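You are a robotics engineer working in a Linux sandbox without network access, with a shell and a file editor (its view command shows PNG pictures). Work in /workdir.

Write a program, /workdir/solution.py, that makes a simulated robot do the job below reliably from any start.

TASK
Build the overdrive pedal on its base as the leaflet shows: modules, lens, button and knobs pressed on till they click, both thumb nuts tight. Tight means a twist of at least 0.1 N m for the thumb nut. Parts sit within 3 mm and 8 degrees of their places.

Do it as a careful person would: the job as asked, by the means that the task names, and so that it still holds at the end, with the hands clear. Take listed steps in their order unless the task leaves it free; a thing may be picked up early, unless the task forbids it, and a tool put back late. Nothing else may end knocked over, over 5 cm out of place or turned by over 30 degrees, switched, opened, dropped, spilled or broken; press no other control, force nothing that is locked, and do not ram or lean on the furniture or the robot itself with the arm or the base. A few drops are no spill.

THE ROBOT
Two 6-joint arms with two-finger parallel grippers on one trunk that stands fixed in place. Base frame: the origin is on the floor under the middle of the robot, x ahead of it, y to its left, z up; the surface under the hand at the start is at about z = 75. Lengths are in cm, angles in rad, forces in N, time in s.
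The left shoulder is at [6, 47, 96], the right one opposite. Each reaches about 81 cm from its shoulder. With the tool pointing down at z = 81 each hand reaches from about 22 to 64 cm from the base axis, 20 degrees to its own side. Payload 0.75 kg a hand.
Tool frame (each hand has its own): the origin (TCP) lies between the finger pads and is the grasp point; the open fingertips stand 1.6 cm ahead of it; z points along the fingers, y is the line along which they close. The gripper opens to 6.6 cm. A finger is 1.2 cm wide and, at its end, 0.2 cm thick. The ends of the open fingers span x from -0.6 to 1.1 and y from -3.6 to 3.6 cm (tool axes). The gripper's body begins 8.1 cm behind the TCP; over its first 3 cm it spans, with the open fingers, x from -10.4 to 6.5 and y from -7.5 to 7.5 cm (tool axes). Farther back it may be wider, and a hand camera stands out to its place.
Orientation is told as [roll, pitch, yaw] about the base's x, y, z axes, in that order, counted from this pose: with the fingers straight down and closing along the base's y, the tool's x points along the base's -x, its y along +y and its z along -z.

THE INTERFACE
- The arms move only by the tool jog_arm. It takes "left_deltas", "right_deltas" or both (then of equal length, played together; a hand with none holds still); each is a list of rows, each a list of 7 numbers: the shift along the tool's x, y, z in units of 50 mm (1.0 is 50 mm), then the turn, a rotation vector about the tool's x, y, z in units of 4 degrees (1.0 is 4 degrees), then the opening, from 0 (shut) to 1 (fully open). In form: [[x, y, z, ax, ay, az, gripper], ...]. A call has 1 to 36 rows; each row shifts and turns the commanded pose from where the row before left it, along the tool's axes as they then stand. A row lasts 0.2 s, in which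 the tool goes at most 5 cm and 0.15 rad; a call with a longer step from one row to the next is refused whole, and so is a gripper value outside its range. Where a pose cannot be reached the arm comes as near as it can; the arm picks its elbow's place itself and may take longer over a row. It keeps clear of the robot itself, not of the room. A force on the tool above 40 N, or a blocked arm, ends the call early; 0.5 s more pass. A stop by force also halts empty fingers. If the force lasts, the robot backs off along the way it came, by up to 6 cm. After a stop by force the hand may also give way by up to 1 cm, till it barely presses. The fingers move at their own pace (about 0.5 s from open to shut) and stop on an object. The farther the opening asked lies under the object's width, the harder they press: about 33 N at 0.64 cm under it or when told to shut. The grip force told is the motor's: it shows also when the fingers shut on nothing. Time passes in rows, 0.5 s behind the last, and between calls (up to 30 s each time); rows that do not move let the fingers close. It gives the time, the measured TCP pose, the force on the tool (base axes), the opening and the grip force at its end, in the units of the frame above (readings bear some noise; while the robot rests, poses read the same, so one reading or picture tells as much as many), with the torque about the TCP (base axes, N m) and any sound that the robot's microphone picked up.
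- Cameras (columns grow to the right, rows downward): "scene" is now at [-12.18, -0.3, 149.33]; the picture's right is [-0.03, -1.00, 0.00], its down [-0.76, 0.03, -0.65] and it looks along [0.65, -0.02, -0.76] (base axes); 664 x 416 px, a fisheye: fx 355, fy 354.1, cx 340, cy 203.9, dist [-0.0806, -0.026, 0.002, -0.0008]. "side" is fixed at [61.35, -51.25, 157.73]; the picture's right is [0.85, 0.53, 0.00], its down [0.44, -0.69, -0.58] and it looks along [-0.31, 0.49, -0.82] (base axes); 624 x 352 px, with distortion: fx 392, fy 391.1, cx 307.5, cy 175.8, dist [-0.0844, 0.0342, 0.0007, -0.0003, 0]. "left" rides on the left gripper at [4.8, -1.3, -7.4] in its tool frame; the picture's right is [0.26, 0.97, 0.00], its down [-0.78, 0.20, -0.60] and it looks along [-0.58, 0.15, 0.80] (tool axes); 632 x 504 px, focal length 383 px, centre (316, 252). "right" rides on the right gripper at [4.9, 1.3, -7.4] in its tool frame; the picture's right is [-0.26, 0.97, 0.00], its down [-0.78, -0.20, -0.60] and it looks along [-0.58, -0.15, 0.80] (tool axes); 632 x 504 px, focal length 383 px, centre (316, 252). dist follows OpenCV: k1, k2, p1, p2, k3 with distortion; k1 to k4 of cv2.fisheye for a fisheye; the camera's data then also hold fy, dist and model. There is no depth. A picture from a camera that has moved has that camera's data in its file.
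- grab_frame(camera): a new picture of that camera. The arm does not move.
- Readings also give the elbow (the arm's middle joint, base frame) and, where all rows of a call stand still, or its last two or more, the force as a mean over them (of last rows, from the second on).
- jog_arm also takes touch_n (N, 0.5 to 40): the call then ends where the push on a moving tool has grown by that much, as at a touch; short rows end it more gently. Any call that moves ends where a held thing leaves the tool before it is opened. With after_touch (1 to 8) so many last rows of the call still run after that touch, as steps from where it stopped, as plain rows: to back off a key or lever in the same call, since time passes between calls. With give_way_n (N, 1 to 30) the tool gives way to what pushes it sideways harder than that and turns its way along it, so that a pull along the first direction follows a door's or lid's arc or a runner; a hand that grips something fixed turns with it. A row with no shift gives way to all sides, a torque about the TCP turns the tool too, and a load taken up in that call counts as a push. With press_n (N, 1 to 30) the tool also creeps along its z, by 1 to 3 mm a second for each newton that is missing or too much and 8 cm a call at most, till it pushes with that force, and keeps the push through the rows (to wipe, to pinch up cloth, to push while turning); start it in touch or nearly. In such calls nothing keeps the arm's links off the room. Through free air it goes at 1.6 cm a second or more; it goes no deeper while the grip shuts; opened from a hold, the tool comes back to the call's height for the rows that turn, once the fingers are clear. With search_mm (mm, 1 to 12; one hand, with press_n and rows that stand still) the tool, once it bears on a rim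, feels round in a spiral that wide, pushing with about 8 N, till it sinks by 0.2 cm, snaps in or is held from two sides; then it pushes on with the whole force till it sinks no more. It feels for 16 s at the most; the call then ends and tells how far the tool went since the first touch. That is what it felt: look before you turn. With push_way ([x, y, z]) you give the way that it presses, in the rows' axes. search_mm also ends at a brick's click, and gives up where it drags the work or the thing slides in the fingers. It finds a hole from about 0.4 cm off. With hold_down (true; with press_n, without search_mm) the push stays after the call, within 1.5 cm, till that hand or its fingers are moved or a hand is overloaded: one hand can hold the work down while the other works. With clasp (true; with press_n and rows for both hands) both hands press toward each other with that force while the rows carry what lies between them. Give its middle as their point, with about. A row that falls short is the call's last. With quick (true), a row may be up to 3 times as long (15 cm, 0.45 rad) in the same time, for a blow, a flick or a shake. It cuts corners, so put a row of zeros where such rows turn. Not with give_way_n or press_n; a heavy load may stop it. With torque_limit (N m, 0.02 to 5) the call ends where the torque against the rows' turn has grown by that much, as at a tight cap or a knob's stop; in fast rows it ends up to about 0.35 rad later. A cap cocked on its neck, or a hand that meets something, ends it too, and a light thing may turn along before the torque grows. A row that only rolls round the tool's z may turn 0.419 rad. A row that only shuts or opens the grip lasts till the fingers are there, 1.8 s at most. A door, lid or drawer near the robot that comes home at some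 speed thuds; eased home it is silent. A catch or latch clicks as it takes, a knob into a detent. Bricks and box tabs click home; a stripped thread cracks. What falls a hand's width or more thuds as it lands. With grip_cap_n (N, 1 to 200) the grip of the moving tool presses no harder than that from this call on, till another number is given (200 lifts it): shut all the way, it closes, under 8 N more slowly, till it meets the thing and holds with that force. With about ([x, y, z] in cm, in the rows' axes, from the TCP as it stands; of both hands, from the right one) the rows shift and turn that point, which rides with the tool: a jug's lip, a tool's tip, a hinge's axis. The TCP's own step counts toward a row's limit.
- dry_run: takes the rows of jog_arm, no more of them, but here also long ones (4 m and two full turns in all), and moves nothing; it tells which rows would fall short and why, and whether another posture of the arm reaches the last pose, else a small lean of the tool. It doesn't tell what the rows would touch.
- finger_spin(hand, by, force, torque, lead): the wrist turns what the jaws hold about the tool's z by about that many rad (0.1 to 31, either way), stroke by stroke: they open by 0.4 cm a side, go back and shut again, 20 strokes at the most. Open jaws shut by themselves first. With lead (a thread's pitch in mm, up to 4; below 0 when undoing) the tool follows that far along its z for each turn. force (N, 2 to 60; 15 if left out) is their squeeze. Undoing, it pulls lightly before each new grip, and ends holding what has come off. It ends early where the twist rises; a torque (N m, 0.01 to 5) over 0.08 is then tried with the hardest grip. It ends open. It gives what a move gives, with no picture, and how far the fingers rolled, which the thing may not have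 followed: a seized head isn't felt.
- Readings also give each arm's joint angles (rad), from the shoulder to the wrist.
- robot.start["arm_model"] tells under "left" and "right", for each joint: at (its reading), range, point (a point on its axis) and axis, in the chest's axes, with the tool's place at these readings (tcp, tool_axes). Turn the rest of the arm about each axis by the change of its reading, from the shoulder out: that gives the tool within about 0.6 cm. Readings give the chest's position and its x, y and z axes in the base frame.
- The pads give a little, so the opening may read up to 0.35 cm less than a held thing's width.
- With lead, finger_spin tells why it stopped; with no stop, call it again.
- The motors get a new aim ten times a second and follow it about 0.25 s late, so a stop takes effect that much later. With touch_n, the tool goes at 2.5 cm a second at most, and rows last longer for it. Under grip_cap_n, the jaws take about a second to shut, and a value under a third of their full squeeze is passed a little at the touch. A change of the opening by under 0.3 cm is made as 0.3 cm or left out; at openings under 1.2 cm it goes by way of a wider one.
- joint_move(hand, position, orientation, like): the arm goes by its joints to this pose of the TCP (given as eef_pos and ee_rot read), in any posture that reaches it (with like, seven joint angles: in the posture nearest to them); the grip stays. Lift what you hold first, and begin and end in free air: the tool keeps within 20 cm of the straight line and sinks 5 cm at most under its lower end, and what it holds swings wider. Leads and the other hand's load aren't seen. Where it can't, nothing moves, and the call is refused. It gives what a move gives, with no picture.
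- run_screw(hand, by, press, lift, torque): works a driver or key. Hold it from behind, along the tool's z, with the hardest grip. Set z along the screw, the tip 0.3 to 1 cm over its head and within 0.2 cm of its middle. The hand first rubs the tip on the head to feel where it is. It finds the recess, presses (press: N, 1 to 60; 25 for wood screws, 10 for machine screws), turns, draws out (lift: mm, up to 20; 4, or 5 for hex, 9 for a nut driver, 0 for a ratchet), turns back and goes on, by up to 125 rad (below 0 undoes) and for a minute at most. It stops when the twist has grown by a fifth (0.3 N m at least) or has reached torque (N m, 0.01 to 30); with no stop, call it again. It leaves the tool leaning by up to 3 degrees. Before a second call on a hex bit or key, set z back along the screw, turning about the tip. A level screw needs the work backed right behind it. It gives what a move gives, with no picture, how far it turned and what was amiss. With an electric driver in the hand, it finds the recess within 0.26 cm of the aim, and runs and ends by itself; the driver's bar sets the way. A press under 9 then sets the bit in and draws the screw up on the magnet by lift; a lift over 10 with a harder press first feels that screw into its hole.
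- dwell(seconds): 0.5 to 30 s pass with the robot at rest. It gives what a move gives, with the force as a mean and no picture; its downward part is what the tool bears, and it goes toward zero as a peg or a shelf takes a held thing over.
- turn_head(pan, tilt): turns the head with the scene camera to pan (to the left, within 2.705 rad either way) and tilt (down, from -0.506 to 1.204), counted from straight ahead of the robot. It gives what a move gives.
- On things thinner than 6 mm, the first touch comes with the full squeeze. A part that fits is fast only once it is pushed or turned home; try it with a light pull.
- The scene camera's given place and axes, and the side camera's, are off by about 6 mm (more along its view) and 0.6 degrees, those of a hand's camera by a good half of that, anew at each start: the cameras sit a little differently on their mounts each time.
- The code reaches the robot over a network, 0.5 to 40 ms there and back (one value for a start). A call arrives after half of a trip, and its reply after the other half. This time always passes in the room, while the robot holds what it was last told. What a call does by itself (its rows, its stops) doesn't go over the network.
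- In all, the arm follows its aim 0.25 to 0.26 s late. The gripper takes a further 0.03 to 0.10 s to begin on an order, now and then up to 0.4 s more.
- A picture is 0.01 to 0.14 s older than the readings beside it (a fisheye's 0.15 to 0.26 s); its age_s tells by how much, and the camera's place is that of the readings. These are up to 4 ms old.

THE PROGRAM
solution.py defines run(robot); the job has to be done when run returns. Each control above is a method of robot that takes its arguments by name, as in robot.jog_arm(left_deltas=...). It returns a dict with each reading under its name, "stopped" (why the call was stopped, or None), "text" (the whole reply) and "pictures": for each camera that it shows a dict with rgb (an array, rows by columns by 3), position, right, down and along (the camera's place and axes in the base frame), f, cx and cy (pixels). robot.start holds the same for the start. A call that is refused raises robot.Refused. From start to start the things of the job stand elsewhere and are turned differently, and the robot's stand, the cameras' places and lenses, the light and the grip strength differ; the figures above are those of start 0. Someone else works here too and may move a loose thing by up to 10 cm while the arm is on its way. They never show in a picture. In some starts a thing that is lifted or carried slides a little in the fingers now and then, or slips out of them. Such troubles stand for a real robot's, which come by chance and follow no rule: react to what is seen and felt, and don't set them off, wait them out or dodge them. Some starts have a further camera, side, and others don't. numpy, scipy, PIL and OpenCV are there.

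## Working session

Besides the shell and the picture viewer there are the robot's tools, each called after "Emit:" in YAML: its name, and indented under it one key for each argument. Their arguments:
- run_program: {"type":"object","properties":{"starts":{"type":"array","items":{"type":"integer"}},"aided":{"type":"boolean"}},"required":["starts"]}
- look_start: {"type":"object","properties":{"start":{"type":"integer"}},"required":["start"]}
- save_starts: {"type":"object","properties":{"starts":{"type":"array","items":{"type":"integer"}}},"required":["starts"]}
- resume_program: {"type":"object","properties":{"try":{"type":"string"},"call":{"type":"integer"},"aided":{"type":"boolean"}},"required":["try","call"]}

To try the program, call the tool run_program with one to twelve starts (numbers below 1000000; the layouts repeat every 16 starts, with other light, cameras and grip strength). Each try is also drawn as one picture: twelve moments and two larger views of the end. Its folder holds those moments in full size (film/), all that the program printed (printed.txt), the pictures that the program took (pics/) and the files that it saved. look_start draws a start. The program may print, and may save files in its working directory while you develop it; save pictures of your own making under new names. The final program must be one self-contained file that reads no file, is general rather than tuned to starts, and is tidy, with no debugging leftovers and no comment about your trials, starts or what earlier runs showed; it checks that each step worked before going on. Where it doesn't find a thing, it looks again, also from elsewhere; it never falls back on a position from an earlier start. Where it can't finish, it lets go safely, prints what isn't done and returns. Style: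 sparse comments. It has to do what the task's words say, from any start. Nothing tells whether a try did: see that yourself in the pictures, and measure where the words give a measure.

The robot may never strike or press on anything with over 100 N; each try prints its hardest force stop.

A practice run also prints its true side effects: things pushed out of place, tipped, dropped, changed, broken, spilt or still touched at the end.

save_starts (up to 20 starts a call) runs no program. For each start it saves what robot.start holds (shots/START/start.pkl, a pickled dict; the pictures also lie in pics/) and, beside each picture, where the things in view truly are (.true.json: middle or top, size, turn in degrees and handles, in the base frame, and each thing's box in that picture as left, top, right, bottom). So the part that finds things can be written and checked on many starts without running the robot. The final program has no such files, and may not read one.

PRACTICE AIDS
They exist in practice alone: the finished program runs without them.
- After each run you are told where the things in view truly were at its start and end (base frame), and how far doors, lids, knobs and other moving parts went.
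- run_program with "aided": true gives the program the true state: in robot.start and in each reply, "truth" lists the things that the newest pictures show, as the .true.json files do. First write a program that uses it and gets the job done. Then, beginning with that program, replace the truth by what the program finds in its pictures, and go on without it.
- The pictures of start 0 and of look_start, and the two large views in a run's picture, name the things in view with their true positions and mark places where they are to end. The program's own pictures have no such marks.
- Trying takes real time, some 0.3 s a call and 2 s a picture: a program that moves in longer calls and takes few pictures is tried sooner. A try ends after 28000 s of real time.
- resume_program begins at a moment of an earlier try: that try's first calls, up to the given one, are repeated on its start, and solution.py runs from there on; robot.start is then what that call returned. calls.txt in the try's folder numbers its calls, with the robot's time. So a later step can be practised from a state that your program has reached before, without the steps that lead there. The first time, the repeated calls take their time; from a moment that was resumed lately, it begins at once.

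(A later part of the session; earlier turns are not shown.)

Emit:
run_program:
  starts: [55,53,66,67,71,73,78,68,70,76,77,79]
  aided: true

```text
start 55: the program ran to its end; ended at 1831 s after 1098 calls; force stops 0; side effects: none; picture: runs/042_start55/film.png
truly, at the start (base frame, cm): block battery middle [37.8, -16.1, 76.7], turned 0.0 degrees; long spacer middle [34.6, 36.6, 76.8], turned 103.0 degrees; long spacer middle [46.0, 38.8, 76.8], turned -111.0 degrees; pedal circuit board middle [52.0, 15.0, 78.8], turned -90.0 degrees; short spacer middle [36.1, 28.7, 76.7], turned 149.0 degrees; short spacer middle [43.2, 31.8, 76.7], turned 42.0 degrees; pedal cover middle [44.3, 46.9, 78.2], turned 164.0 degrees; tone module middle [53.8, -6.0, 76.6], turned -82.0 degrees; tone module middle [42.6, -12.6, 76.5], turned -68.0 degrees; tone module middle [47.4, -8.4, 76.5], turned 114.0 degrees; thumb nut middle [42.6, -3.2, 76.5], turned 24.0 degrees; thumb nut middle [52.4, -8.8, 76.5], turned -89.0 degrees; lamp lens middle [42.9, 1.1, 76.4], turned 128.0 degrees; foot button middle [49.2, -21.0, 76.5], turned 20.0 degrees; pedal knob middle [51.3, -1.8, 76.8], turned -19.0 degrees; pedal knob middle [42.4, -7.7, 76.8], turned -50.0 degrees
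truly, at the end (base frame, cm): block battery middle [42.6, 15.1, 77.2], turned -90.0 degrees; long spacer middle [42.6, 24.5, 77.3], turned 71.0 degrees; long spacer middle [42.6, 5.6, 77.3], turned -153.0 degrees; pedal circuit board middle [42.6, 15.1, 80.2], turned -90.0 degrees; short spacer middle [42.6, 5.6, 79.2], turned 103.0 degrees; short spacer middle [42.6, 24.6, 79.2], turned 61.0 degrees; pedal cover middle [42.6, 15.1, 78.7], turned -90.0 degrees; tone module middle [42.6, 19.8, 79.2], turned -91.0 degrees; tone module middle [42.6, 16.4, 79.2], turned 90.0 degrees; tone module middle [42.6, 11.9, 79.2], turned -90.0 degrees; thumb nut middle [42.6, 24.6, 81.0], turned 32.0 degrees; thumb nut middle [42.6, 5.6, 81.0], turned -111.0 degrees; lamp lens middle [42.6, 11.7, 80.9], turned 155.0 degrees; foot button middle [42.6, 8.7, 81.9], turned 66.0 degrees; pedal knob middle [42.6, 21.5, 81.4], turned -51.0 degrees; pedal knob middle [42.6, 18.1, 81.4], turned -51.0 degrees
Trying again, as the yellow module went missing.
Trying again, as the blue module did not click.
The pedal is built.
3111 s; cpu 179 MB 281

start 53: the program ran to its end; ended at 1603 s after 976 calls; force stops 0; side effects: none; picture: runs/042_start53/film.png
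truly, at the start (base frame, cm): block battery middle [35.2, -13.8, 76.7], turned -59.0 degrees; long spacer middle [37.6, 9.1, 76.8], turned 128.0 degrees; long spacer middle [50.9, 12.8, 76.8], turned 28.0 degrees; pedal circuit board middle [52.0, 0.0, 78.8], turned -90.0 degrees; short spacer middle [32.3, 9.5, 75.8], turned 94.0 degrees; short spacer middle [57.5, 13.9, 75.6], turned 84.0 degrees; pedal cover middle [40.9, 31.7, 78.2], turned -21.0 degrees; tone module middle [52.9, -21.6, 76.5], turned 136.0 degrees; tone module middle [53.8, -26.0, 76.6], turned -96.0 degrees; tone module middle [49.3, -17.2, 76.5], turned 93.0 degrees; thumb nut middle [42.4, -16.0, 76.5], turned -90.0 degrees; thumb nut middle [45.7, -14.0, 76.5], turned -119.0 degrees; lamp lens middle [49.4, -24.5, 76.4], turned 92.0 degrees; foot button middle [44.9, -38.2, 76.5], turned -38.0 degrees; pedal knob middle [44.1, -30.9, 76.8], turned 80.0 degrees; pedal knob middle [47.7, -21.4, 76.8], turned -90.0 degrees
truly, at the end (base frame, cm): block battery middle [42.7, -0.1, 77.2], turned -90.0 degrees; long spacer middle [42.7, 9.4, 77.3], turned 83.0 degrees; long spacer middle [42.8, -9.6, 77.3], turned 41.0 degrees; pedal circuit board middle [42.7, 0.0, 80.2], turned -90.0 degrees; pedal cover middle [42.7, -0.1, 78.7], turned -90.0 degrees; tone module middle [42.7, 4.7, 79.2], turned 90.0 degrees; tone module middle [42.7, 1.3, 79.2], turned -90.0 degrees; tone module middle [42.7, -3.2, 79.2], turned -90.0 degrees; thumb nut middle [42.7, -9.6, 81.0], turned -112.0 degrees; thumb nut middle [42.7, 9.4, 81.0], turned -135.0 degrees; lamp lens middle [42.7, -3.5, 80.9], turned 137.0 degrees; foot button middle [42.7, -6.4, 81.9], turned -8.0 degrees; pedal knob middle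 [42.7, 3.0, 81.4], turned 109.0 degrees; pedal knob middle [42.7, 6.4, 81.4], turned -59.0 degrees; pedal knob middle [42.7, -0.4, 81.4], turned -51.0 degrees; letter middle [46.8, -55.0, 75.2], turned -178.0 degrees
truly, parts that move: adding machine zero key slides from 0 (shut) to 3 (open) mm: -0 at the start, -0 to -0 on the way, -0 at the end; adding machine total key slides from 0 (shut) to 3 (open) mm: -0 at the start, -0 to -0 on the way, -0 at the end; adding machine one key slides from 0 (shut) to 3 (open) mm: -0 at the start, -0 to -0 on the way, -0 at the end; label printer print key slides from 0 (shut) to 3 (open) mm: -0 at the start, -0 to -0 on the way, -0 at the end
Trying again, as the red module did not click.
The pedal is built.
2722 s; cpu 170 MB 272

start 66: the program ran to its end; ended at 1782 s after 1074 calls; force stops 0; side effects: none; picture: runs/042_start66/film.png
truly, at the start (base frame, cm): block battery middle [42.6, -28.4, 76.7], turned -29.0 degrees; long spacer middle [33.9, 18.5, 75.9], turned 102.0 degrees; long spacer middle [56.0, 20.2, 76.8], turned 2.0 degrees; pedal circuit board middle [57.0, 0.0, 78.8], turned -90.0 degrees; short spacer middle [41.4, 16.1, 76.7], turned -50.0 degrees; short spacer middle [52.6, 20.7, 76.7], turned -134.0 degrees; pedal cover middle [47.4, 32.6, 78.2], turned 23.0 degrees; tone module middle [53.4, -19.4, 76.5], turned -99.0 degrees; tone module middle [57.3, -16.4, 76.5], turned -157.0 degrees; tone module middle [47.9, -29.6, 76.5], turned -26.0 degrees; thumb nut middle [47.4, -16.0, 76.5], turned -90.0 degrees; thumb nut middle [51.9, -23.1, 76.5], turned -42.0 degrees; lamp lens middle [57.0, -22.6, 76.4], turned 149.0 degrees; foot button middle [48.8, -36.4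, 76.5], turned 146.0 degrees; pedal knob middle [52.8, -13.7, 76.8], turned -5.0 degrees; pedal knob middle [58.1, -25.8, 76.8], turned -179.0 degrees
truly, at the end (base frame, cm): block battery middle [47.6, 0.0, 77.2], turned -90.0 degrees; long spacer middle [47.7, -9.6, 77.3], turned 100.0 degrees; long spacer middle [47.7, 9.4, 77.3], turned -1.0 degrees; pedal circuit board middle [47.7, -0.1, 80.2], turned -90.0 degrees; short spacer middle [47.7, 9.5, 79.2], turned -77.0 degrees; short spacer middle [47.7, -9.6, 79.2], turned -136.0 degrees; pedal cover middle [47.6, 0.0, 78.7], turned -90.0 degrees; tone module middle [47.7, 4.6, 79.2], turned 90.0 degrees; tone module middle [47.7, 1.2, 79.2], turned -90.0 degrees; tone module middle [47.7, -3.3, 79.2], turned -89.0 degrees; thumb nut middle [47.7, 9.5, 81.0], turned -112.0 degrees; thumb nut middle [47.7, -9.5, 81.0], turned -48.0 degrees; lamp lens middle [47.6, -3.4, 80.9], turned -168.0 degrees; foot button middle [47.7, -6.5, 81.9], turned 175.0 degrees; pedal knob middle [47.7, 6.3, 81.4], turned -21.0 degrees; pedal knob middle [47.7, -0.5, 81.4], turned -150.0 degrees
Trying again, as the red module did not click.
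Trying again, as the yellow module did not click.
The pedal is built.
3048 s; cpu 192 MB 276

start 67: the program ran to its end; ended at 1894 s after 1159 calls; force stops 0; side effects: none; picture: runs/042_start67/film.png
truly, at the start (base frame, cm): block battery middle [39.9, -28.9, 76.7], turned 50.0 degrees; long spacer middle [36.1, 26.8, 76.8], turned 136.0 degrees; long spacer middle [50.8, 18.3, 76.8], turned -155.0 degrees; pedal circuit board middle [52.0, 0.0, 78.8], turned -90.0 degrees; short spacer middle [31.4, 8.8, 75.8], turned -115.0 degrees; short spacer middle [53.4, 33.4, 76.7], turned -9.0 degrees; pedal cover middle [46.3, 33.8, 78.2], turned -86.0 degrees; tone module middle [53.2, -12.8, 76.5], turned -155.0 degrees; tone module middle [53.8, -26.0, 76.6], turned -96.0 degrees; tone module middle [53.8, -16.0, 76.6], turned -87.0 degrees; thumb nut middle [43.1, -17.2, 76.5], turned -170.0 degrees; thumb nut middle [42.4, -21.0, 76.5], turned -90.0 degrees; lamp lens middle [53.8, -31.0, 76.4], turned -90.0 degrees; foot button middle [50.3, -38.4, 76.5], turned 47.0 degrees; pedal knob middle [47.7, -16.0, 76.8], turned -90.0 degrees; pedal knob middle [47.7, -21.4, 76.8], turned -90.0 degrees
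truly, at the end (base frame, cm): block battery middle [42.6, 0.0, 77.2], turned -90.0 degrees; long spacer middle [42.8, 9.5, 77.3], turned -163.0 degrees; pedal circuit board middle [42.7, -0.1, 80.2], turned -90.0 degrees; short spacer middle [42.7, 9.4, 79.2], turned 174.0 degrees; short spacer middle [42.7, -9.6, 79.2], turned -47.0 degrees; pedal cover middle [42.6, 0.0, 78.7], turned -90.0 degrees; tone module middle [42.7, 4.6, 79.2], turned 90.0 degrees; tone module middle [42.7, 1.2, 79.2], turned -91.0 degrees; tone module middle [42.7, -3.3, 79.2], turned -90.0 degrees; thumb nut middle [42.7, 9.4, 81.0], turned 154.0 degrees; thumb nut middle [42.7, -9.6, 81.0], turned -91.0 degrees; lamp lens middle [42.6, -3.4, 80.9], turned -19.0 degrees; foot button middle [42.7, -6.5, 81.9], turned 77.0 degrees; pedal knob middle [42.7, 6.3, 81.4], turned -77.0 degrees; pedal knob middle [42.7, 2.9, 81.4], turned -79.0 degrees; pedal knob middle [42.7, -0.5, 81.4], turned 26.0 degrees
Trying again, as the red module did not click.
Trying again, as the blue module did not click.
Trying again, as the blue module did not click.
The pedal is built.
3177 s; cpu 195 MB 269

start 71: the program ran to its end; ended at 1808 s after 1085 calls; force stops 0; side effects: none; picture: runs/042_start71/film.png
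truly, at the start (base frame, cm): block battery middle [37.8, -16.1, 76.7], turned 0.0 degrees; long spacer middle [34.6, 36.6, 76.8], turned 103.0 degrees; long spacer middle [46.0, 38.8, 76.8], turned -111.0 degrees; pedal circuit board middle [52.0, 15.0, 78.8], turned -90.0 degrees; short spacer middle [36.1, 28.7, 76.7], turned 149.0 degrees; short spacer middle [43.2, 31.8, 76.7], turned 41.0 degrees; pedal cover middle [44.3, 46.9, 78.2], turned 164.0 degrees; tone module middle [53.8, -6.0, 76.6], turned -82.0 degrees; tone module middle [42.6, -12.6, 76.5], turned -68.0 degrees; tone module middle [47.4, -8.4, 76.5], turned 114.0 degrees; thumb nut middle [42.6, -3.2, 76.5], turned 24.0 degrees; thumb nut middle [52.4, -8.8, 76.5], turned -90.0 degrees; lamp lens middle [42.9, 1.1, 76.4], turned 128.0 degrees; foot button middle [49.2, -21.0, 76.5], turned 20.0 degrees; pedal knob middle [51.3, -1.8, 76.8], turned -19.0 degrees; pedal knob middle [42.4, -7.7, 76.8], turned -50.0 degrees
truly, at the end (base frame, cm): block battery middle [42.6, 15.1, 77.2], turned -90.0 degrees; long spacer middle [42.6, 24.5, 77.3], turned 72.0 degrees; long spacer middle [42.6, 5.5, 77.3], turned -141.0 degrees; pedal circuit board middle [42.6, 15.0, 80.2], turned -90.0 degrees; short spacer middle [42.6, 5.5, 79.2], turned 105.0 degrees; short spacer middle [42.6, 24.5, 79.2], turned 57.0 degrees; pedal cover middle [42.5, 15.1, 78.7], turned -90.0 degrees; tone module middle [42.6, 19.7, 79.2], turned -90.0 degrees; tone module middle [42.6, 16.3, 79.2], turned 90.0 degrees; tone module middle [42.6, 11.8, 79.2], turned -90.0 degrees; thumb nut middle [42.6, 24.5, 81.0], turned 30.0 degrees; thumb nut middle [42.6, 5.5, 81.0], turned -110.0 degrees; lamp lens middle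 [42.5, 11.7, 80.9], turned 160.0 degrees; foot button middle [42.6, 8.6, 81.9], turned 63.0 degrees; pedal knob middle [42.6, 21.4, 81.4], turned -17.0 degrees; pedal knob middle [42.6, 18.0, 81.4], turned -53.0 degrees
Trying again, as the battery went missing.
Trying again, as the blue module did not click.
The pedal is built.
3132 s; cpu 179 MB 279

start 73: the program ran to its end; ended at 1842 s after 1115 calls; force stops 0; side effects: none; picture: runs/042_start73/film.png
truly, at the start (base frame, cm): block battery middle [38.4, -16.1, 76.7], turned 83.0 degrees; long spacer middle [35.5, 41.8, 76.8], turned 108.0 degrees; long spacer middle [45.8, 28.9, 76.8], turned 158.0 degrees; pedal circuit board middle [52.0, 15.0, 78.8], turned -90.0 degrees; short spacer middle [40.7, 44.2, 76.7], turned -94.0 degrees; pedal cover middle [53.6, 45.4, 78.2], turned -91.0 degrees; tone module middle [53.1, -5.2, 76.5], turned -67.0 degrees; tone module middle [45.7, -17.4, 76.5], turned 85.0 degrees; tone module middle [53.8, -1.0, 76.6], turned -87.0 degrees; thumb nut middle [49.9, -15.3, 76.5], turned 24.0 degrees; thumb nut middle [42.7, -9.7, 76.5], turned -54.0 degrees; lamp lens middle [45.4, -13.8, 76.4], turned 10.0 degrees; foot button middle [50.8, -25.6, 76.5], turned -156.0 degrees; pedal knob middle [47.7, -1.0, 76.8], turned -90.0 degrees; pedal knob middle [42.8, -2.3, 76.8], turned -134.0 degrees; pedal knob middle [50.9, -11.5, 76.8], turned -34.0 degrees
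truly, at the end (base frame, cm): block battery middle [42.6, 15.0, 77.2], turned -90.0 degrees; long spacer middle [42.7, 5.5, 77.3], turned 78.0 degrees; long spacer middle [42.7, 24.5, 77.3], turned 144.0 degrees; pedal circuit board middle [42.6, 15.1, 80.2], turned -90.0 degrees; pedal cover middle [42.6, 15.1, 78.7], turned -90.0 degrees; tone module middle [42.6, 19.8, 79.2], turned 90.0 degrees; tone module middle [42.6, 16.4, 79.2], turned -90.0 degrees; tone module middle [42.6, 11.9, 79.2], turned -90.0 degrees; thumb nut middle [42.7, 5.5, 81.0], turned 21.0 degrees; thumb nut middle [42.7, 24.5, 81.0], turned -75.0 degrees; lamp lens middle [42.6, 11.7, 80.9], turned 11.0 degrees; foot button middle [48.5, 11.7, 76.5], turned 148.0 degrees; pedal knob middle [42.6, 21.5, 81.4], turned -74.0 degrees; pedal knob middle [42.6, 18.1, 81.4], turned -119.0 degrees; pedal knob middle [42.6, 14.7, 81.4], turned -20.0 degrees; letter middle [46.8, -40.0, 75.2], turned -178.0 degrees
truly, parts that move: adding machine zero key slides from 0 (shut) to 3 (open) mm: -0 at the start, -0 to -0 on the way, -0 at the end; adding machine one key slides from 0 (shut) to 3 (open) mm: -0 at the start, -0 to -0 on the way, -0 at the end; adding machine total key slides from 0 (shut) to 3 (open) mm: -0 at the start, -0 to -0 on the way, -0 at the end
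Trying again, as the button went missing.
Trying again, as the knob was not caught.
Trying again, as the knob did not go in.
The pedal is built.
3171 s; cpu 171 MB 255

start 78: the program ran to its end; ended at 1801 s after 1086 calls; force stops 0; side effects: none; picture: runs/042_start78/film.png
truly, at the start (base frame, cm): block battery middle [35.5, -15.9, 76.7], turned 49.0 degrees; long spacer middle [31.8, 15.6, 75.6], turned 70.0 degrees; long spacer middle [41.2, 17.4, 76.8], turned -123.0 degrees; pedal circuit board middle [52.0, 0.0, 78.8], turned -90.0 degrees; short spacer middle [35.1, 21.5, 76.7], turned 142.0 degrees; short spacer middle [49.6, 18.7, 76.7], turned -45.0 degrees; pedal cover middle [45.7, 33.0, 78.2], turned 159.0 degrees; tone module middle [42.9, -21.2, 76.5], turned -19.0 degrees; tone module middle [43.1, -25.7, 76.5], turned 102.0 degrees; tone module middle [47.0, -32.3, 76.5], turned -163.0 degrees; thumb nut middle [42.4, -16.0, 76.5], turned -90.0 degrees; thumb nut middle [48.9, -14.1, 76.5], turned 44.0 degrees; lamp lens middle [50.1, -30.4, 76.4], turned 22.0 degrees; foot button middle [52.8, -37.8, 76.5], turned 48.0 degrees; pedal knob middle [53.0, -25.8, 76.8], turned 48.0 degrees; pedal knob middle [49.8, -21.7, 76.8], turned -178.0 degrees
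truly, at the end (base frame, cm): block battery middle [42.7, 0.0, 77.2], turned -90.0 degrees; long spacer middle [42.8, -9.5, 77.3], turned -13.0 degrees; pedal circuit board middle [42.7, 0.0, 80.2], turned -90.0 degrees; pedal cover middle [42.7, 0.0, 78.7], turned -90.0 degrees; tone module middle [42.8, 4.7, 79.2], turned 90.0 degrees; tone module middle [42.7, 1.3, 79.2], turned 90.0 degrees; tone module middle [42.7, -3.2, 79.2], turned 90.0 degrees; thumb nut middle [42.7, -9.5, 81.0], turned -113.0 degrees; thumb nut middle [42.7, 9.5, 81.0], turned 9.0 degrees; foot button middle [42.7, -6.4, 81.9], turned 79.0 degrees; pedal knob middle [42.7, 3.0, 81.4], turned 92.0 degrees; pedal knob middle [42.8, 6.4, 81.4], turned -148.0 degrees; pedal knob middle [42.7, -0.4, 81.4], turned 86.0 degrees; letter middle [46.8, -55.0, 75.2], turned -178.0 degrees; letter middle [46.8, -55.0, 75.1], turned -180.0 degrees; parcel middle [44.2, 62.0, 78.5], turned -90.0 degrees
truly, parts that move: adding machine zero key slides from 0 (shut) to 3 (open) mm: -0 at the start, -0 to -0 on the way, -0 at the end; adding machine total key slides from 0 (shut) to 3 (open) mm: -0 at the start, -0 to -0 on the way, -0 at the end; adding machine one key slides from 0 (shut) to 3 (open) mm: -0 at the start, -0 to -0 on the way, -0 at the end; adding machine two key slides from 0 (shut) to 3 (open) mm: -0 at the start, -0 to -0 on the way, -0 at the end; adding machine four key slides from 0 (shut) to 3 (open) mm: -0 at the start, -0 to -0 on the way, -0 at the end; adding machine seven key slides from 0 (shut) to 3 (open) mm: -0 at the start, -0 to -0 on the way, -0 at the end; label printer print key slides from 0 (shut) to 3 (open) mm: -0 at the start, -0 to -0 on the way, -0 at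 the end; postal scale tare key slides from 0 (shut) to 3 (open) mm: -0 at the start, -0 to -0 on the way, -0 at the end
Trying again, as the yellow module did not click.
Trying again, as the blue module did not click.
The pedal is built.
3063 s; cpu 188 MB 267

start 68: the program ran to its end; ended at 1949 s after 1097 calls; force stops 0; side effects: none; picture: runs/042_start68/film.png
truly, at the start (base frame, cm): block battery middle [40.8, -12.0, 76.7], turned -11.0 degrees; long spacer middle [37.3, 27.6, 75.9], turned 138.0 degrees; long spacer middle [59.2, 19.3, 76.8], turned 2.0 degrees; pedal circuit board middle [57.0, 5.0, 78.8], turned -90.0 degrees; short spacer middle [41.8, 24.8, 76.7], turned 12.0 degrees; short spacer middle [53.7, 20.0, 76.7], turned 57.0 degrees; pedal cover middle [58.9, 34.1, 78.2], turned 14.0 degrees; tone module middle [57.2, -24.1, 76.5], turned -145.0 degrees; tone module middle [57.6, -15.1, 76.5], turned 36.0 degrees; tone module middle [56.4, -9.3, 76.5], turned -8.0 degrees; thumb nut middle [47.4, -11.0, 76.5], turned -90.0 degrees; thumb nut middle [47.4, -16.0, 76.5], turned -90.0 degrees; lamp lens middle [48.1, -27.0, 76.4], turned 137.0 degrees; foot button middle [48.9, -32.6, 76.5], turned 159.0 degrees; pedal knob middle [52.7, -11.0, 76.8], turned -90.0 degrees; pedal knob middle [52.7, -16.4, 76.8], turned -90.0 degrees
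truly, at the end (base frame, cm): block battery middle [47.7, 5.0, 77.2], turned -90.0 degrees; long spacer middle [47.7, -4.6, 77.3], turned 95.0 degrees; long spacer middle [47.7, 14.4, 77.3], turned -46.0 degrees; pedal circuit board middle [47.7, 4.9, 80.2], turned -90.0 degrees; short spacer middle [47.8, 14.5, 79.2], turned 18.0 degrees; pedal cover middle [47.7, 5.0, 78.7], turned -90.0 degrees; tone module middle [47.8, 9.6, 79.2], turned 91.0 degrees; tone module middle [47.7, 6.2, 79.2], turned 90.0 degrees; tone module middle [47.7, 1.7, 79.2], turned -90.0 degrees; thumb nut middle [47.7, 14.5, 81.0], turned -79.0 degrees; thumb nut middle [47.7, -4.5, 81.0], turned -111.0 degrees; lamp lens middle [47.7, 1.6, 80.9], turned 166.0 degrees; foot button middle [47.7, -1.5, 81.9], turned -170.0 degrees; pedal knob middle [47.7, 11.3, 81.4], turned -120.0 degrees; pedal knob middle [47.7, 7.9, 81.4], turned -77.0 degrees; pedal knob middle [47.7, 4.5, 81.4], turned -92.0 degrees
Trying again, as the yellow module did not click.
The pedal is built.
3423 s; cpu 187 MB 268

start 70: the program ran to its end; ended at 2198 s after 1269 calls; force stops 0; side effects: none; picture: runs/042_start70/film.png
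truly, at the start (base frame, cm): block battery middle [42.3, -11.9, 76.7], turned 95.0 degrees; long spacer middle [38.4, 20.8, 76.8], turned 51.0 degrees; long spacer middle [38.3, -0.3, 76.8], turned 36.0 degrees; pedal circuit board middle [57.0, 10.0, 78.8], turned -90.0 degrees; short spacer middle [36.5, 8.6, 75.6], turned 94.0 degrees; pedal cover middle [59.4, 41.9, 78.2], turned 93.0 degrees; tone module middle [48.2, -15.8, 76.5], turned -143.0 degrees; tone module middle [51.7, -17.4, 76.5], turned -61.0 degrees; tone module middle [58.1, -4.4, 76.5], turned 95.0 degrees; thumb nut middle [54.8, -4.1, 76.5], turned 93.0 degrees; thumb nut middle [47.6, -5.3, 76.5], turned 58.0 degrees; lamp lens middle [52.8, -7.8, 76.4], turned -98.0 degrees; foot button middle [56.4, -31.0, 76.5], turned 121.0 degrees; pedal knob middle [53.7, -11.9, 76.8], turned 10.0 degrees; pedal knob middle [47.7, -22.0, 76.8], turned 178.0 degrees; pedal knob middle [48.9, -10.5, 76.8], turned -43.0 degrees
truly, at the end (base frame, cm): block battery middle [47.8, 10.1, 77.2], turned -90.0 degrees; long spacer middle [47.8, 0.6, 77.3], turned 63.0 degrees; pedal circuit board middle [47.7, 10.1, 80.2], turned -90.0 degrees; short spacer middle [47.8, 19.6, 79.2], turned -43.0 degrees; pedal cover middle [47.7, 10.2, 78.7], turned -90.0 degrees; tone module middle [47.8, 14.8, 79.2], turned 89.0 degrees; tone module middle [47.7, 11.4, 79.2], turned 89.0 degrees; tone module middle [47.7, 6.9, 79.2], turned -91.0 degrees; thumb nut middle [47.7, 19.6, 81.0], turned 100.0 degrees; thumb nut middle [47.7, 0.6, 81.0], turned 15.0 degrees; lamp lens middle [47.7, 6.8, 80.9], turned -83.0 degrees; foot button middle [47.7, 3.7, 81.9], turned 150.0 degrees; pedal knob middle [47.8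, 13.1, 81.4], turned 12.0 degrees; pedal knob middle [47.7, 9.7, 81.4], turned -127.0 degrees; pedal knob middle [47.8, 16.5, 81.4], turned -56.0 degrees; letter middle [51.8, -45.0, 75.2], turned -178.0 degrees
truly, parts that move: adding machine zero key slides from 0 (shut) to 3 (open) mm: -0 at the start, -0 to -0 on the way, -0 at the end; adding machine total key slides from 0 (shut) to 3 (open) mm: -0 at the start, -0 to -0 on the way, -0 at the end; adding machine one key slides from 0 (shut) to 3 (open) mm: -0 at the start, -0 to -0 on the way, -0 at the end
Trying again, as the red module went missing.
Trying again, as the yellow module did not click.
Trying again, as the blue module did not click.
The pedal is built.
3603 s; cpu 200 MB 267

start 76: the program ran to its end; ended at 2042 s after 1168 calls; force stops 0; side effects: none; picture: runs/042_start76/film.png
truly, at the start (base frame, cm): block battery middle [43.5, -21.3, 76.7], turned -165.0 degrees; long spacer middle [39.7, 32.8, 76.8], turned -4.0 degrees; long spacer middle [46.3, 34.0, 76.8], turned -52.0 degrees; pedal circuit board middle [57.0, 10.0, 78.8], turned -90.0 degrees; short spacer middle [36.7, 8.9, 75.6], turned -133.0 degrees; short spacer middle [49.1, 35.2, 76.7], turned 170.0 degrees; pedal cover middle [55.8, 34.4, 78.2], turned -98.0 degrees; tone module middle [56.9, -11.2, 76.5], turned -137.0 degrees; tone module middle [56.9, -17.9, 76.5], turned -69.0 degrees; tone module middle [58.8, -6.0, 76.6], turned -87.0 degrees; thumb nut middle [50.6, -7.6, 76.5], turned 178.0 degrees; thumb nut middle [47.4, -11.0, 76.5], turned -90.0 degrees; lamp lens middle [54.1, -4.0, 76.4], turned 98.0 degrees; foot button middle [54.0, -29.1, 76.5], turned -160.0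 degrees; pedal knob middle [52.8, -15.2, 76.8], turned 180.0 degrees; pedal knob middle [49.2, -20.9, 76.8], turned 25.0 degrees
truly, at the end (base frame, cm): block battery middle [47.6, 10.0, 77.2], turned -90.0 degrees; long spacer middle [47.7, 0.5, 77.3], turned -19.0 degrees; long spacer middle [47.7, 19.5, 77.3], turned -83.0 degrees; pedal circuit board middle [47.7, 10.0, 80.2], turned -90.0 degrees; short spacer middle [47.6, 0.5, 79.2], turned 50.0 degrees; short spacer middle [47.7, 19.5, 79.2], turned -180.0 degrees; pedal cover middle [47.6, 10.0, 78.7], turned -90.0 degrees; tone module middle [47.7, 14.7, 79.2], turned 90.0 degrees; tone module middle [47.7, 11.3, 79.2], turned 89.0 degrees; tone module middle [47.6, 6.8, 79.2], turned -91.0 degrees; thumb nut middle [47.7, 19.5, 81.0], turned -156.0 degrees; thumb nut middle [47.7, 0.5, 81.0], turned -128.0 degrees; lamp lens middle [47.6, 6.6, 80.9], turned 113.0 degrees; foot button middle [47.6, 3.6, 81.9], turned -133.0 degrees; pedal knob middle [47.7, 13.0, 81.4], turned 121.0 degrees; pedal knob middle [47.7, 9.6, 81.4], turned 24.0 degrees
Trying again, as the short spacer went missing.
Trying again, as the knob was not caught.
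The pedal is built.
3426 s; cpu 189 MB 276

start 77: the program ran to its end; ended at 2035 s after 1113 calls; force stops 0; side effects: none; picture: runs/042_start77/film.png
truly, at the start (base frame, cm): block battery middle [39.3, -17.5, 76.7], turned -77.0 degrees; long spacer middle [34.1, 14.5, 76.8], turned 149.0 degrees; long spacer middle [46.8, 34.1, 76.8], turned -89.0 degrees; pedal circuit board middle [52.0, 10.0, 78.8], turned -90.0 degrees; short spacer middle [33.8, 25.5, 76.7], turned -98.0 degrees; short spacer middle [50.2, 25.4, 76.7], turned 109.0 degrees; pedal cover middle [44.0, 42.6, 78.2], turned 160.0 degrees; tone module middle [52.4, -12.4, 76.5], turned 144.0 degrees; tone module middle [50.0, -20.1, 76.5], turned 177.0 degrees; tone module middle [53.4, -7.6, 76.5], turned -100.0 degrees; thumb nut middle [44.0, -20.9, 76.5], turned -132.0 degrees; thumb nut middle [44.0, -9.2, 76.5], turned -82.0 degrees; lamp lens middle [53.8, -21.0, 76.4], turned -90.0 degrees; foot button middle [47.7, -26.7, 76.5], turned -77.0 degrees; pedal knob middle [45.8, -5.4, 76.8], turned 6.0 degrees; pedal knob middle [47.7, -11.4, 76.8], turned -90.0 degrees
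truly, at the end (base frame, cm): block battery middle [42.7, 9.9, 77.2], turned -90.0 degrees; long spacer middle [42.7, 19.3, 77.3], turned 163.0 degrees; long spacer middle [42.8, 0.4, 77.3], turned -112.0 degrees; pedal circuit board middle [42.7, 9.9, 80.2], turned -90.0 degrees; short spacer middle [42.7, 0.3, 79.2], turned -133.0 degrees; short spacer middle [42.7, 19.4, 79.2], turned 62.0 degrees; pedal cover middle [42.7, 9.9, 78.7], turned -90.0 degrees; tone module middle [42.7, 14.6, 79.2], turned 90.0 degrees; tone module middle [42.7, 11.2, 79.2], turned 90.0 degrees; tone module middle [42.7, 6.7, 79.2], turned -90.0 degrees; thumb nut middle [42.8, 0.4, 81.0], turned -178.0 degrees; thumb nut middle [42.7, 19.4, 81.0], turned -119.0 degrees; lamp lens middle [42.7, 6.5, 80.9], turned -31.0 degrees; foot button middle [42.7, 3.5, 81.9], turned -47.0 degrees; pedal knob middle [42.7, 16.3, 81.4], turned 22.0 degrees; pedal knob middle [42.7, 12.9, 81.4], turned -45.0 degrees
Trying again, as the red module did not click.
Trying again, as the yellow module did not click.
The pedal is built.
3504 s; cpu 183 MB 275

start 79: the program ran to its end; ended at 1606 s after 991 calls; force stops 0; side effects: none; picture: runs/042_start79/film.png
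truly, at the start (base frame, cm): block battery middle [41.0, -20.7, 76.7], turned 46.0 degrees; long spacer middle [29.1, 35.1, 75.9], turned 39.0 degrees; long spacer middle [49.9, 29.2, 76.8], turned 144.0 degrees; pedal circuit board middle [52.0, 15.0, 78.8], turned -90.0 degrees; short spacer middle [37.2, 17.9, 76.7], turned 105.0 degrees; short spacer middle [41.9, 38.2, 76.7], turned 134.0 degrees; pedal cover middle [50.9, 44.7, 78.2], turned -81.0 degrees; tone module middle [52.6, -7.8, 76.5], turned -62.0 degrees; tone module middle [53.8, -11.0, 76.6], turned -96.0 degrees; tone module middle [53.8, -1.0, 76.6], turned -87.0 degrees; thumb nut middle [46.4, -6.2, 76.5], turned 55.0 degrees; thumb nut middle [47.1, -2.5, 76.5], turned -119.0 degrees; lamp lens middle [50.9, -14.1, 76.4], turned 79.0 degrees; foot button middle [47.9, -20.9, 76.5], turned 163.0 degrees; pedal knob middle [43.0, -0.2, 76.8], turned 179.0 degrees; pedal knob middle [42.5, -10.7, 76.8], turned 90.0 degrees
truly, at the end (base frame, cm): block battery middle [42.6, 15.1, 77.2], turned -90.0 degrees; long spacer middle [42.6, 5.6, 77.3], turned 29.0 degrees; long spacer middle [42.6, 24.5, 77.3], turned 120.0 degrees; pedal circuit board middle [42.6, 15.1, 80.2], turned -90.0 degrees; short spacer middle [42.6, 24.6, 79.2], turned 139.0 degrees; short spacer middle [42.6, 5.6, 79.2], turned 71.0 degrees; pedal cover middle [42.6, 15.2, 78.7], turned -90.0 degrees; tone module middle [42.6, 19.8, 79.2], turned -90.0 degrees; tone module middle [42.6, 16.4, 79.2], turned -90.0 degrees; tone module middle [42.6, 11.9, 79.2], turned -90.0 degrees; thumb nut middle [42.6, 5.6, 81.0], turned 31.0 degrees; thumb nut middle [42.6, 24.6, 81.0], turned -125.0 degrees; lamp lens middle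 [42.6, 11.8, 80.9], turned 81.0 degrees; foot button middle [42.6, 8.7, 81.9], turned 167.0 degrees; pedal knob middle [42.6, 21.5, 81.4], turned -163.0 degrees; pedal knob middle [42.6, 18.1, 81.4], turned 93.0 degrees
The pedal is built.
2753 s; cpu 154 MB 272
```

```bash
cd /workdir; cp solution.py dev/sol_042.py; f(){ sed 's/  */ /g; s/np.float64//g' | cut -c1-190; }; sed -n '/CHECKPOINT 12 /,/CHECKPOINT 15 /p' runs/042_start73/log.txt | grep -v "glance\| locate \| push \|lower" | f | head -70
```

```text
[2234 c757 p227] CHECKPOINT 12 call 757
[2234 c757 p227] move button right final 3.3 (51.4,-25.8) yaw 41 pitch 30 st 40.6 -> (43.3,8.3) yaw 60 pitch 30 st 56.9 w 2.3 open 3.5 hold [0.36 0. 1.47] ('T', [50.8, -25.6, 76.5], -156.0, 
[2240 c760 p228] sight button 0.89 [-0.27 -1.1 0.31 0.07 -0.25 -0. ] 0.15
[2242 c762 p229] sight button 0.9 [ 0.01 0.33 0.25 0.05 -0.18 -0. ] 0.15
[2246 c766 p229] at grip [-0. -0.28 0.39 -0.12 -0.06 -0.03] [ 0.5 -0.8 -0.1]
[2248 c767 p229] gripped 2.2 2.3 33.1 [ 0.25 -1.28 0.14 -0.2 -0.32 -0.33]
[2251 c769 p230] gauge button 0.77 65.88 [-1.73 -0.02 -1.01 -0.08 0.45 0.04] width 2.2
[2253 c770 p230] < jog_arm {} stopped in row 6 (right hand): the held thing left the tool; the commanded pose is now the measured one stopped in row 6 (right hand): the held thing left the t
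[2253 c770 p230] TROUBLE the button went missing 
[2271 c782 p235] found button 0.95 [ 52.37 -22.73 76.52] [0. 0. 1.]
[2271 c782 p235] move button right final 3.29 (52.1,-23.0) yaw 48 pitch 31 st 42.4 -> (43.3,8.3) yaw 60 pitch 30 st 57.0 w 2.3 open 3.5 hold [0.36 0. 1.47] ('T', [51.4, -22.8, 76.5], -150.0,
[2276 c784 p236] sight button 0.98 [-1.29 0.42 0.07 0.11 0.04 0. ] 0.15
[2278 c786 p237] sight button 0.97 [0.45 0.11 0.15 0.04 0.04 0. ] 0.15
[2282 c790 p237] at grip [-0.25 0.17 -0.35 0.19 0.09 0. ] [-0.9 -0.2 -0.4]
[2284 c791 p237] gripped 2.2 2.3 32.7 [ 0.21 0.15 -0.27 0.32 -0.06 -0.22]
[2288 c793 p238] gauge button 0.79 67.68 [-0.31 -0.01 -0.65 -0.04 0.86 0.02] width 2.2
[2301 c795 p238] watcher at [51.88 20.33 91.11] -125.0 35.0
[2303 c797 p240] near [ 3.34 -2.7 17.97 -1.02 -0.09 0.26] ('T', [42.9, 8.4, 83.7], -137.0, 1)
[2318 c803 p244] PECK [0. 0.] [0. 0. 0. 0.] [ 3.38 0.38 0.16 -0.22 -0.58 -0.11] ('T', [42.9, 8.7, 82.7], -137.0, 0) [-0.9 0.4 5.9]
[2339 c806 p246] PECK [0. 0.] [-3.04 -0.35 -0.24 0. ] [ 1.49 -1.03 0.04 -0.09 -0.68 -0.23] ('T', [42.7, 8.6, 82.7], -137.0, 1) [-2.1 -2.3 6.5]
[2358 c809 p248] PECK [0. 0.] [-3.88 0.23 -0.17 0. ] [-0.12 -0.41 -1.3 -0.27 -0.7 -0.12] ('T', [42.6, 8.7, 82.5], -137.0, 1) [0.9 1.9 1.3]
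[2368 c812 p250] down [ 0.45 0.03 1.33 -0.5 -0.61 0.2 ] ('T', [42.7, 8.7, 82.0], -137.0, 1) [-2.4 -2.6 2.9]
[2396 c819 p252] REGAUGE button 0.42 [-8.4 -0. -9. -0. -0. -0. ] ('T', [42.6, 8.7, 82.1], -129.0, 1)
[2396 c819 p252] pressed [-0.19 0.05 2.35 -1.15 -1.79 -0.02] ('T', [42.6, 8.7, 82.1], -129.0, 1) [1.2 1.4 1.7]
[2451 c829 p252] < jog_arm {} None heard: snap
[2461 c831 p252] < jog_arm {} None heard: pop
[2461 c831 p252] DONE button ('T', [43.6, 9.7, 85.8], -136.0, 2)
[2461 c831 p252] CHECKPOINT 13 call 831
[2462 c831 p252] move lens right stage 3.0 (46.5,-13.4) yaw 45 pitch 0 st 52.5 -> (36.2,0.3) yaw 60 pitch 0 st 56.2 w 1.2 open 2.4 hold [0.36 0. 1.3 ] ('T', [45.4, -13.8, 76.4], 10.0, 0)
[2474 c834 p253] sight lens 0.9 [ 0.08 -0.63 0.14 -0.01 0.01 -0. ] 0.15
[2476 c836 p254] sight lens 0.87 [ 0.18 0.46 0.11 -0.06 -0.02 -0. ] 0.15
[2484 c844 p254] at grip [-0.38 0.7 0.5 0.11 0.22 -0.05] [ 2.4 1.7 -0.2]
[2485 c845 p254] gripped 1.08 1.2 33.1 [ 0.36 0.8 0.56 0.17 0.04 -0.03]
[2487 c847 p255] gauge lens 0.59 31.4 [ 0.95 -0.01 -0.62 0.06 0.01 0. ] width 1.08
[2488 c847 p255] REGAUGE lens 0.67 [ 0.69 0. 0.43 -0. 0.04 0. ] ('T', [45.5, -13.8, 78.4], 11.0, 1)
[2488 c847 p255] gauge lens 0.64 32.4 [ 0.71 0.07 -1.99 0.3 -0.32 0. ] width 1.08
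[2491 c849 p256] gauge lens 0.65 31.4 [ 0.02 0.03 0.05 0.01 0.11 -0. ] width 1.08
[2496 c850 p256] set down [-1.61 1.63 -1.12 0.71 0.18 0.1 ]
[2499 c852 p256] move lens left final 0.01 (36.4,-0.5) yaw -60 pitch 0 st 56.4 -> (43.6,11.3) yaw -75 pitch 0 st 52.2 w 1.2 open 2.4 hold [0.36 0. 1.3 ] ('T', [35.4, -0.2, 76.4], 26.0, 0)
[2507 c855 p257] sight lens 0.95 [-0.01 -0.17 0.19 0.01 0.04 -0. ] 0.05
[2509 c857 p258] sight lens 0.95 [-0.04 0.1 0.18 0.05 -0.01 -0. ] 0.05
[2516 c864 p258] at grip [ 0.21 0.09 -0.42 -0.1 -0.04 -0.13] [ 1.7 -3.1 -0.2]
[2517 c865 p258] gripped 1.12 1.2 33.0 [ 0.24 0.14 -0.53 -0.02 -0.06 -0.08]
[2519 c867 p259] gauge lens 0.77 31.14 [-0.09 -0.01 -0.78 -0.05 0.04 -0. ] width 1.12
[2529 c869 p259] watcher at [34.73 0.98 90.04] 50.0 35.0
[2530 c871 p261] near [-3.68 -2.96 17.54 -0.59 0.09 0.14] ('T', [42.3, 11.4, 82.5], 11.0, 0)
[2545 c877 p265] PECK [0. 0.] [0. 0. 0. 0.] [-0.68 0.39 -3.88 -0.1 -0.12 0.05] ('T', [42.6, 11.7, 81.0], 10.0, 0) [0.2 0.5 4. ]
[2553 c880 p267] down [-0. -0.13 2.21 -0.28 -0.04 -0.01] ('T', [42.7, 11.7, 81.0], 10.0, 0) [-1.5 1.9 3.5]
[2564 c882 p267] < jog_arm {} None heard: snap
[2569 c885 p267] DONE lens ('T', [42.7, 11.7, 80.9], 10.0, 0)
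[2569 c885 p267] CHECKPOINT 14 call 885
[2570 c885 p267] move knob left final 1.52 (48.6,-0.8) yaw -62 pitch 23 st 56.4 -> (43.4,21.5) yaw -45 pitch 23 st 38.2 w 1.68 open 2.9 hold [0.4 0. 1.27] ('T', [47.7, -1.0, 76.8], -90.0, 0)
[2576 c888 p268] sight knob 0.91 [-0.92 0.69 -0.09 0.26 0.04 0. ] 0.15
[2578 c890 p269] sight knob 0.9 [ 0.26 -0.13 -0.03 0.17 0.23 0. ] 0.15
[2586 c898 p269] at grip [-1.33 0.24 -0.35 0.11 0.17 -0.22] [ 3.4 -3.3 -1.5]
[2587 c899 p269] gripped 1.6 1.68 33.5 [-2.53 1.26 -4.68 0.04 0.18 -0.1 ]
[2590 c901 p270] gauge knob 0.22 112.03 [ 0.05 0.39 -0.11 0.13 -1. -0.05] width 1.6
[2590 c901 p270] REGAUGE knob 0.76 [-3.21 -0.02 -2.09 0.01 0.01 -0.04] ('T', [48.2, -1.1, 79.5], -91.0, 1)
[2590 c901 p270] gauge knob 0.74 92.05 [ 0.12 0.14 0.07 0.18 0.78 -0.07] width 1.6
[2599 c903 p270] watcher at [37.78 8.86 91.09] 65.0 35.0
[2601 c905 p272] near [-1.37 -1.79 28.56 -0.43 -0.6 -0.14] ('T', [42.6, 21.3, 84.2], -75.0, 2)
[2617 c911 p276] PECK [0. 0.] [0. 0. 0. 0.] [-3.06 -1.66 0.29 -0.5 -0.08 -0.02] ('T', [42.5, 21.3, 82.6], -75.0, 2) [-2.1 2.2 7.7]
[2629 c914 p278] PECK [0. 0.] [2.75 1.5 0.54 0. ] [-0.12 0.37 -3.1 -0.24 0.09 0. ] ('T', [42.8, 21.6, 82.2], -75.0, 1) [0.2 0.8 1.8]
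[2638 c917 p280] down [-0.77 0.29 2.45 -0.44 -0.04 0.45] ('T', [42.7, 21.5, 81.6], -75.0, 1) [2.1 0.1 2.2]
[2653 c920 p280] < jog_arm {} None heard: snap
[2660 c923 p280] DONE knob ('T', [42.7, 21.5, 81.4], -74.0, 0)
[2660 c923 p280] CHECKPOINT 15 call 923
```

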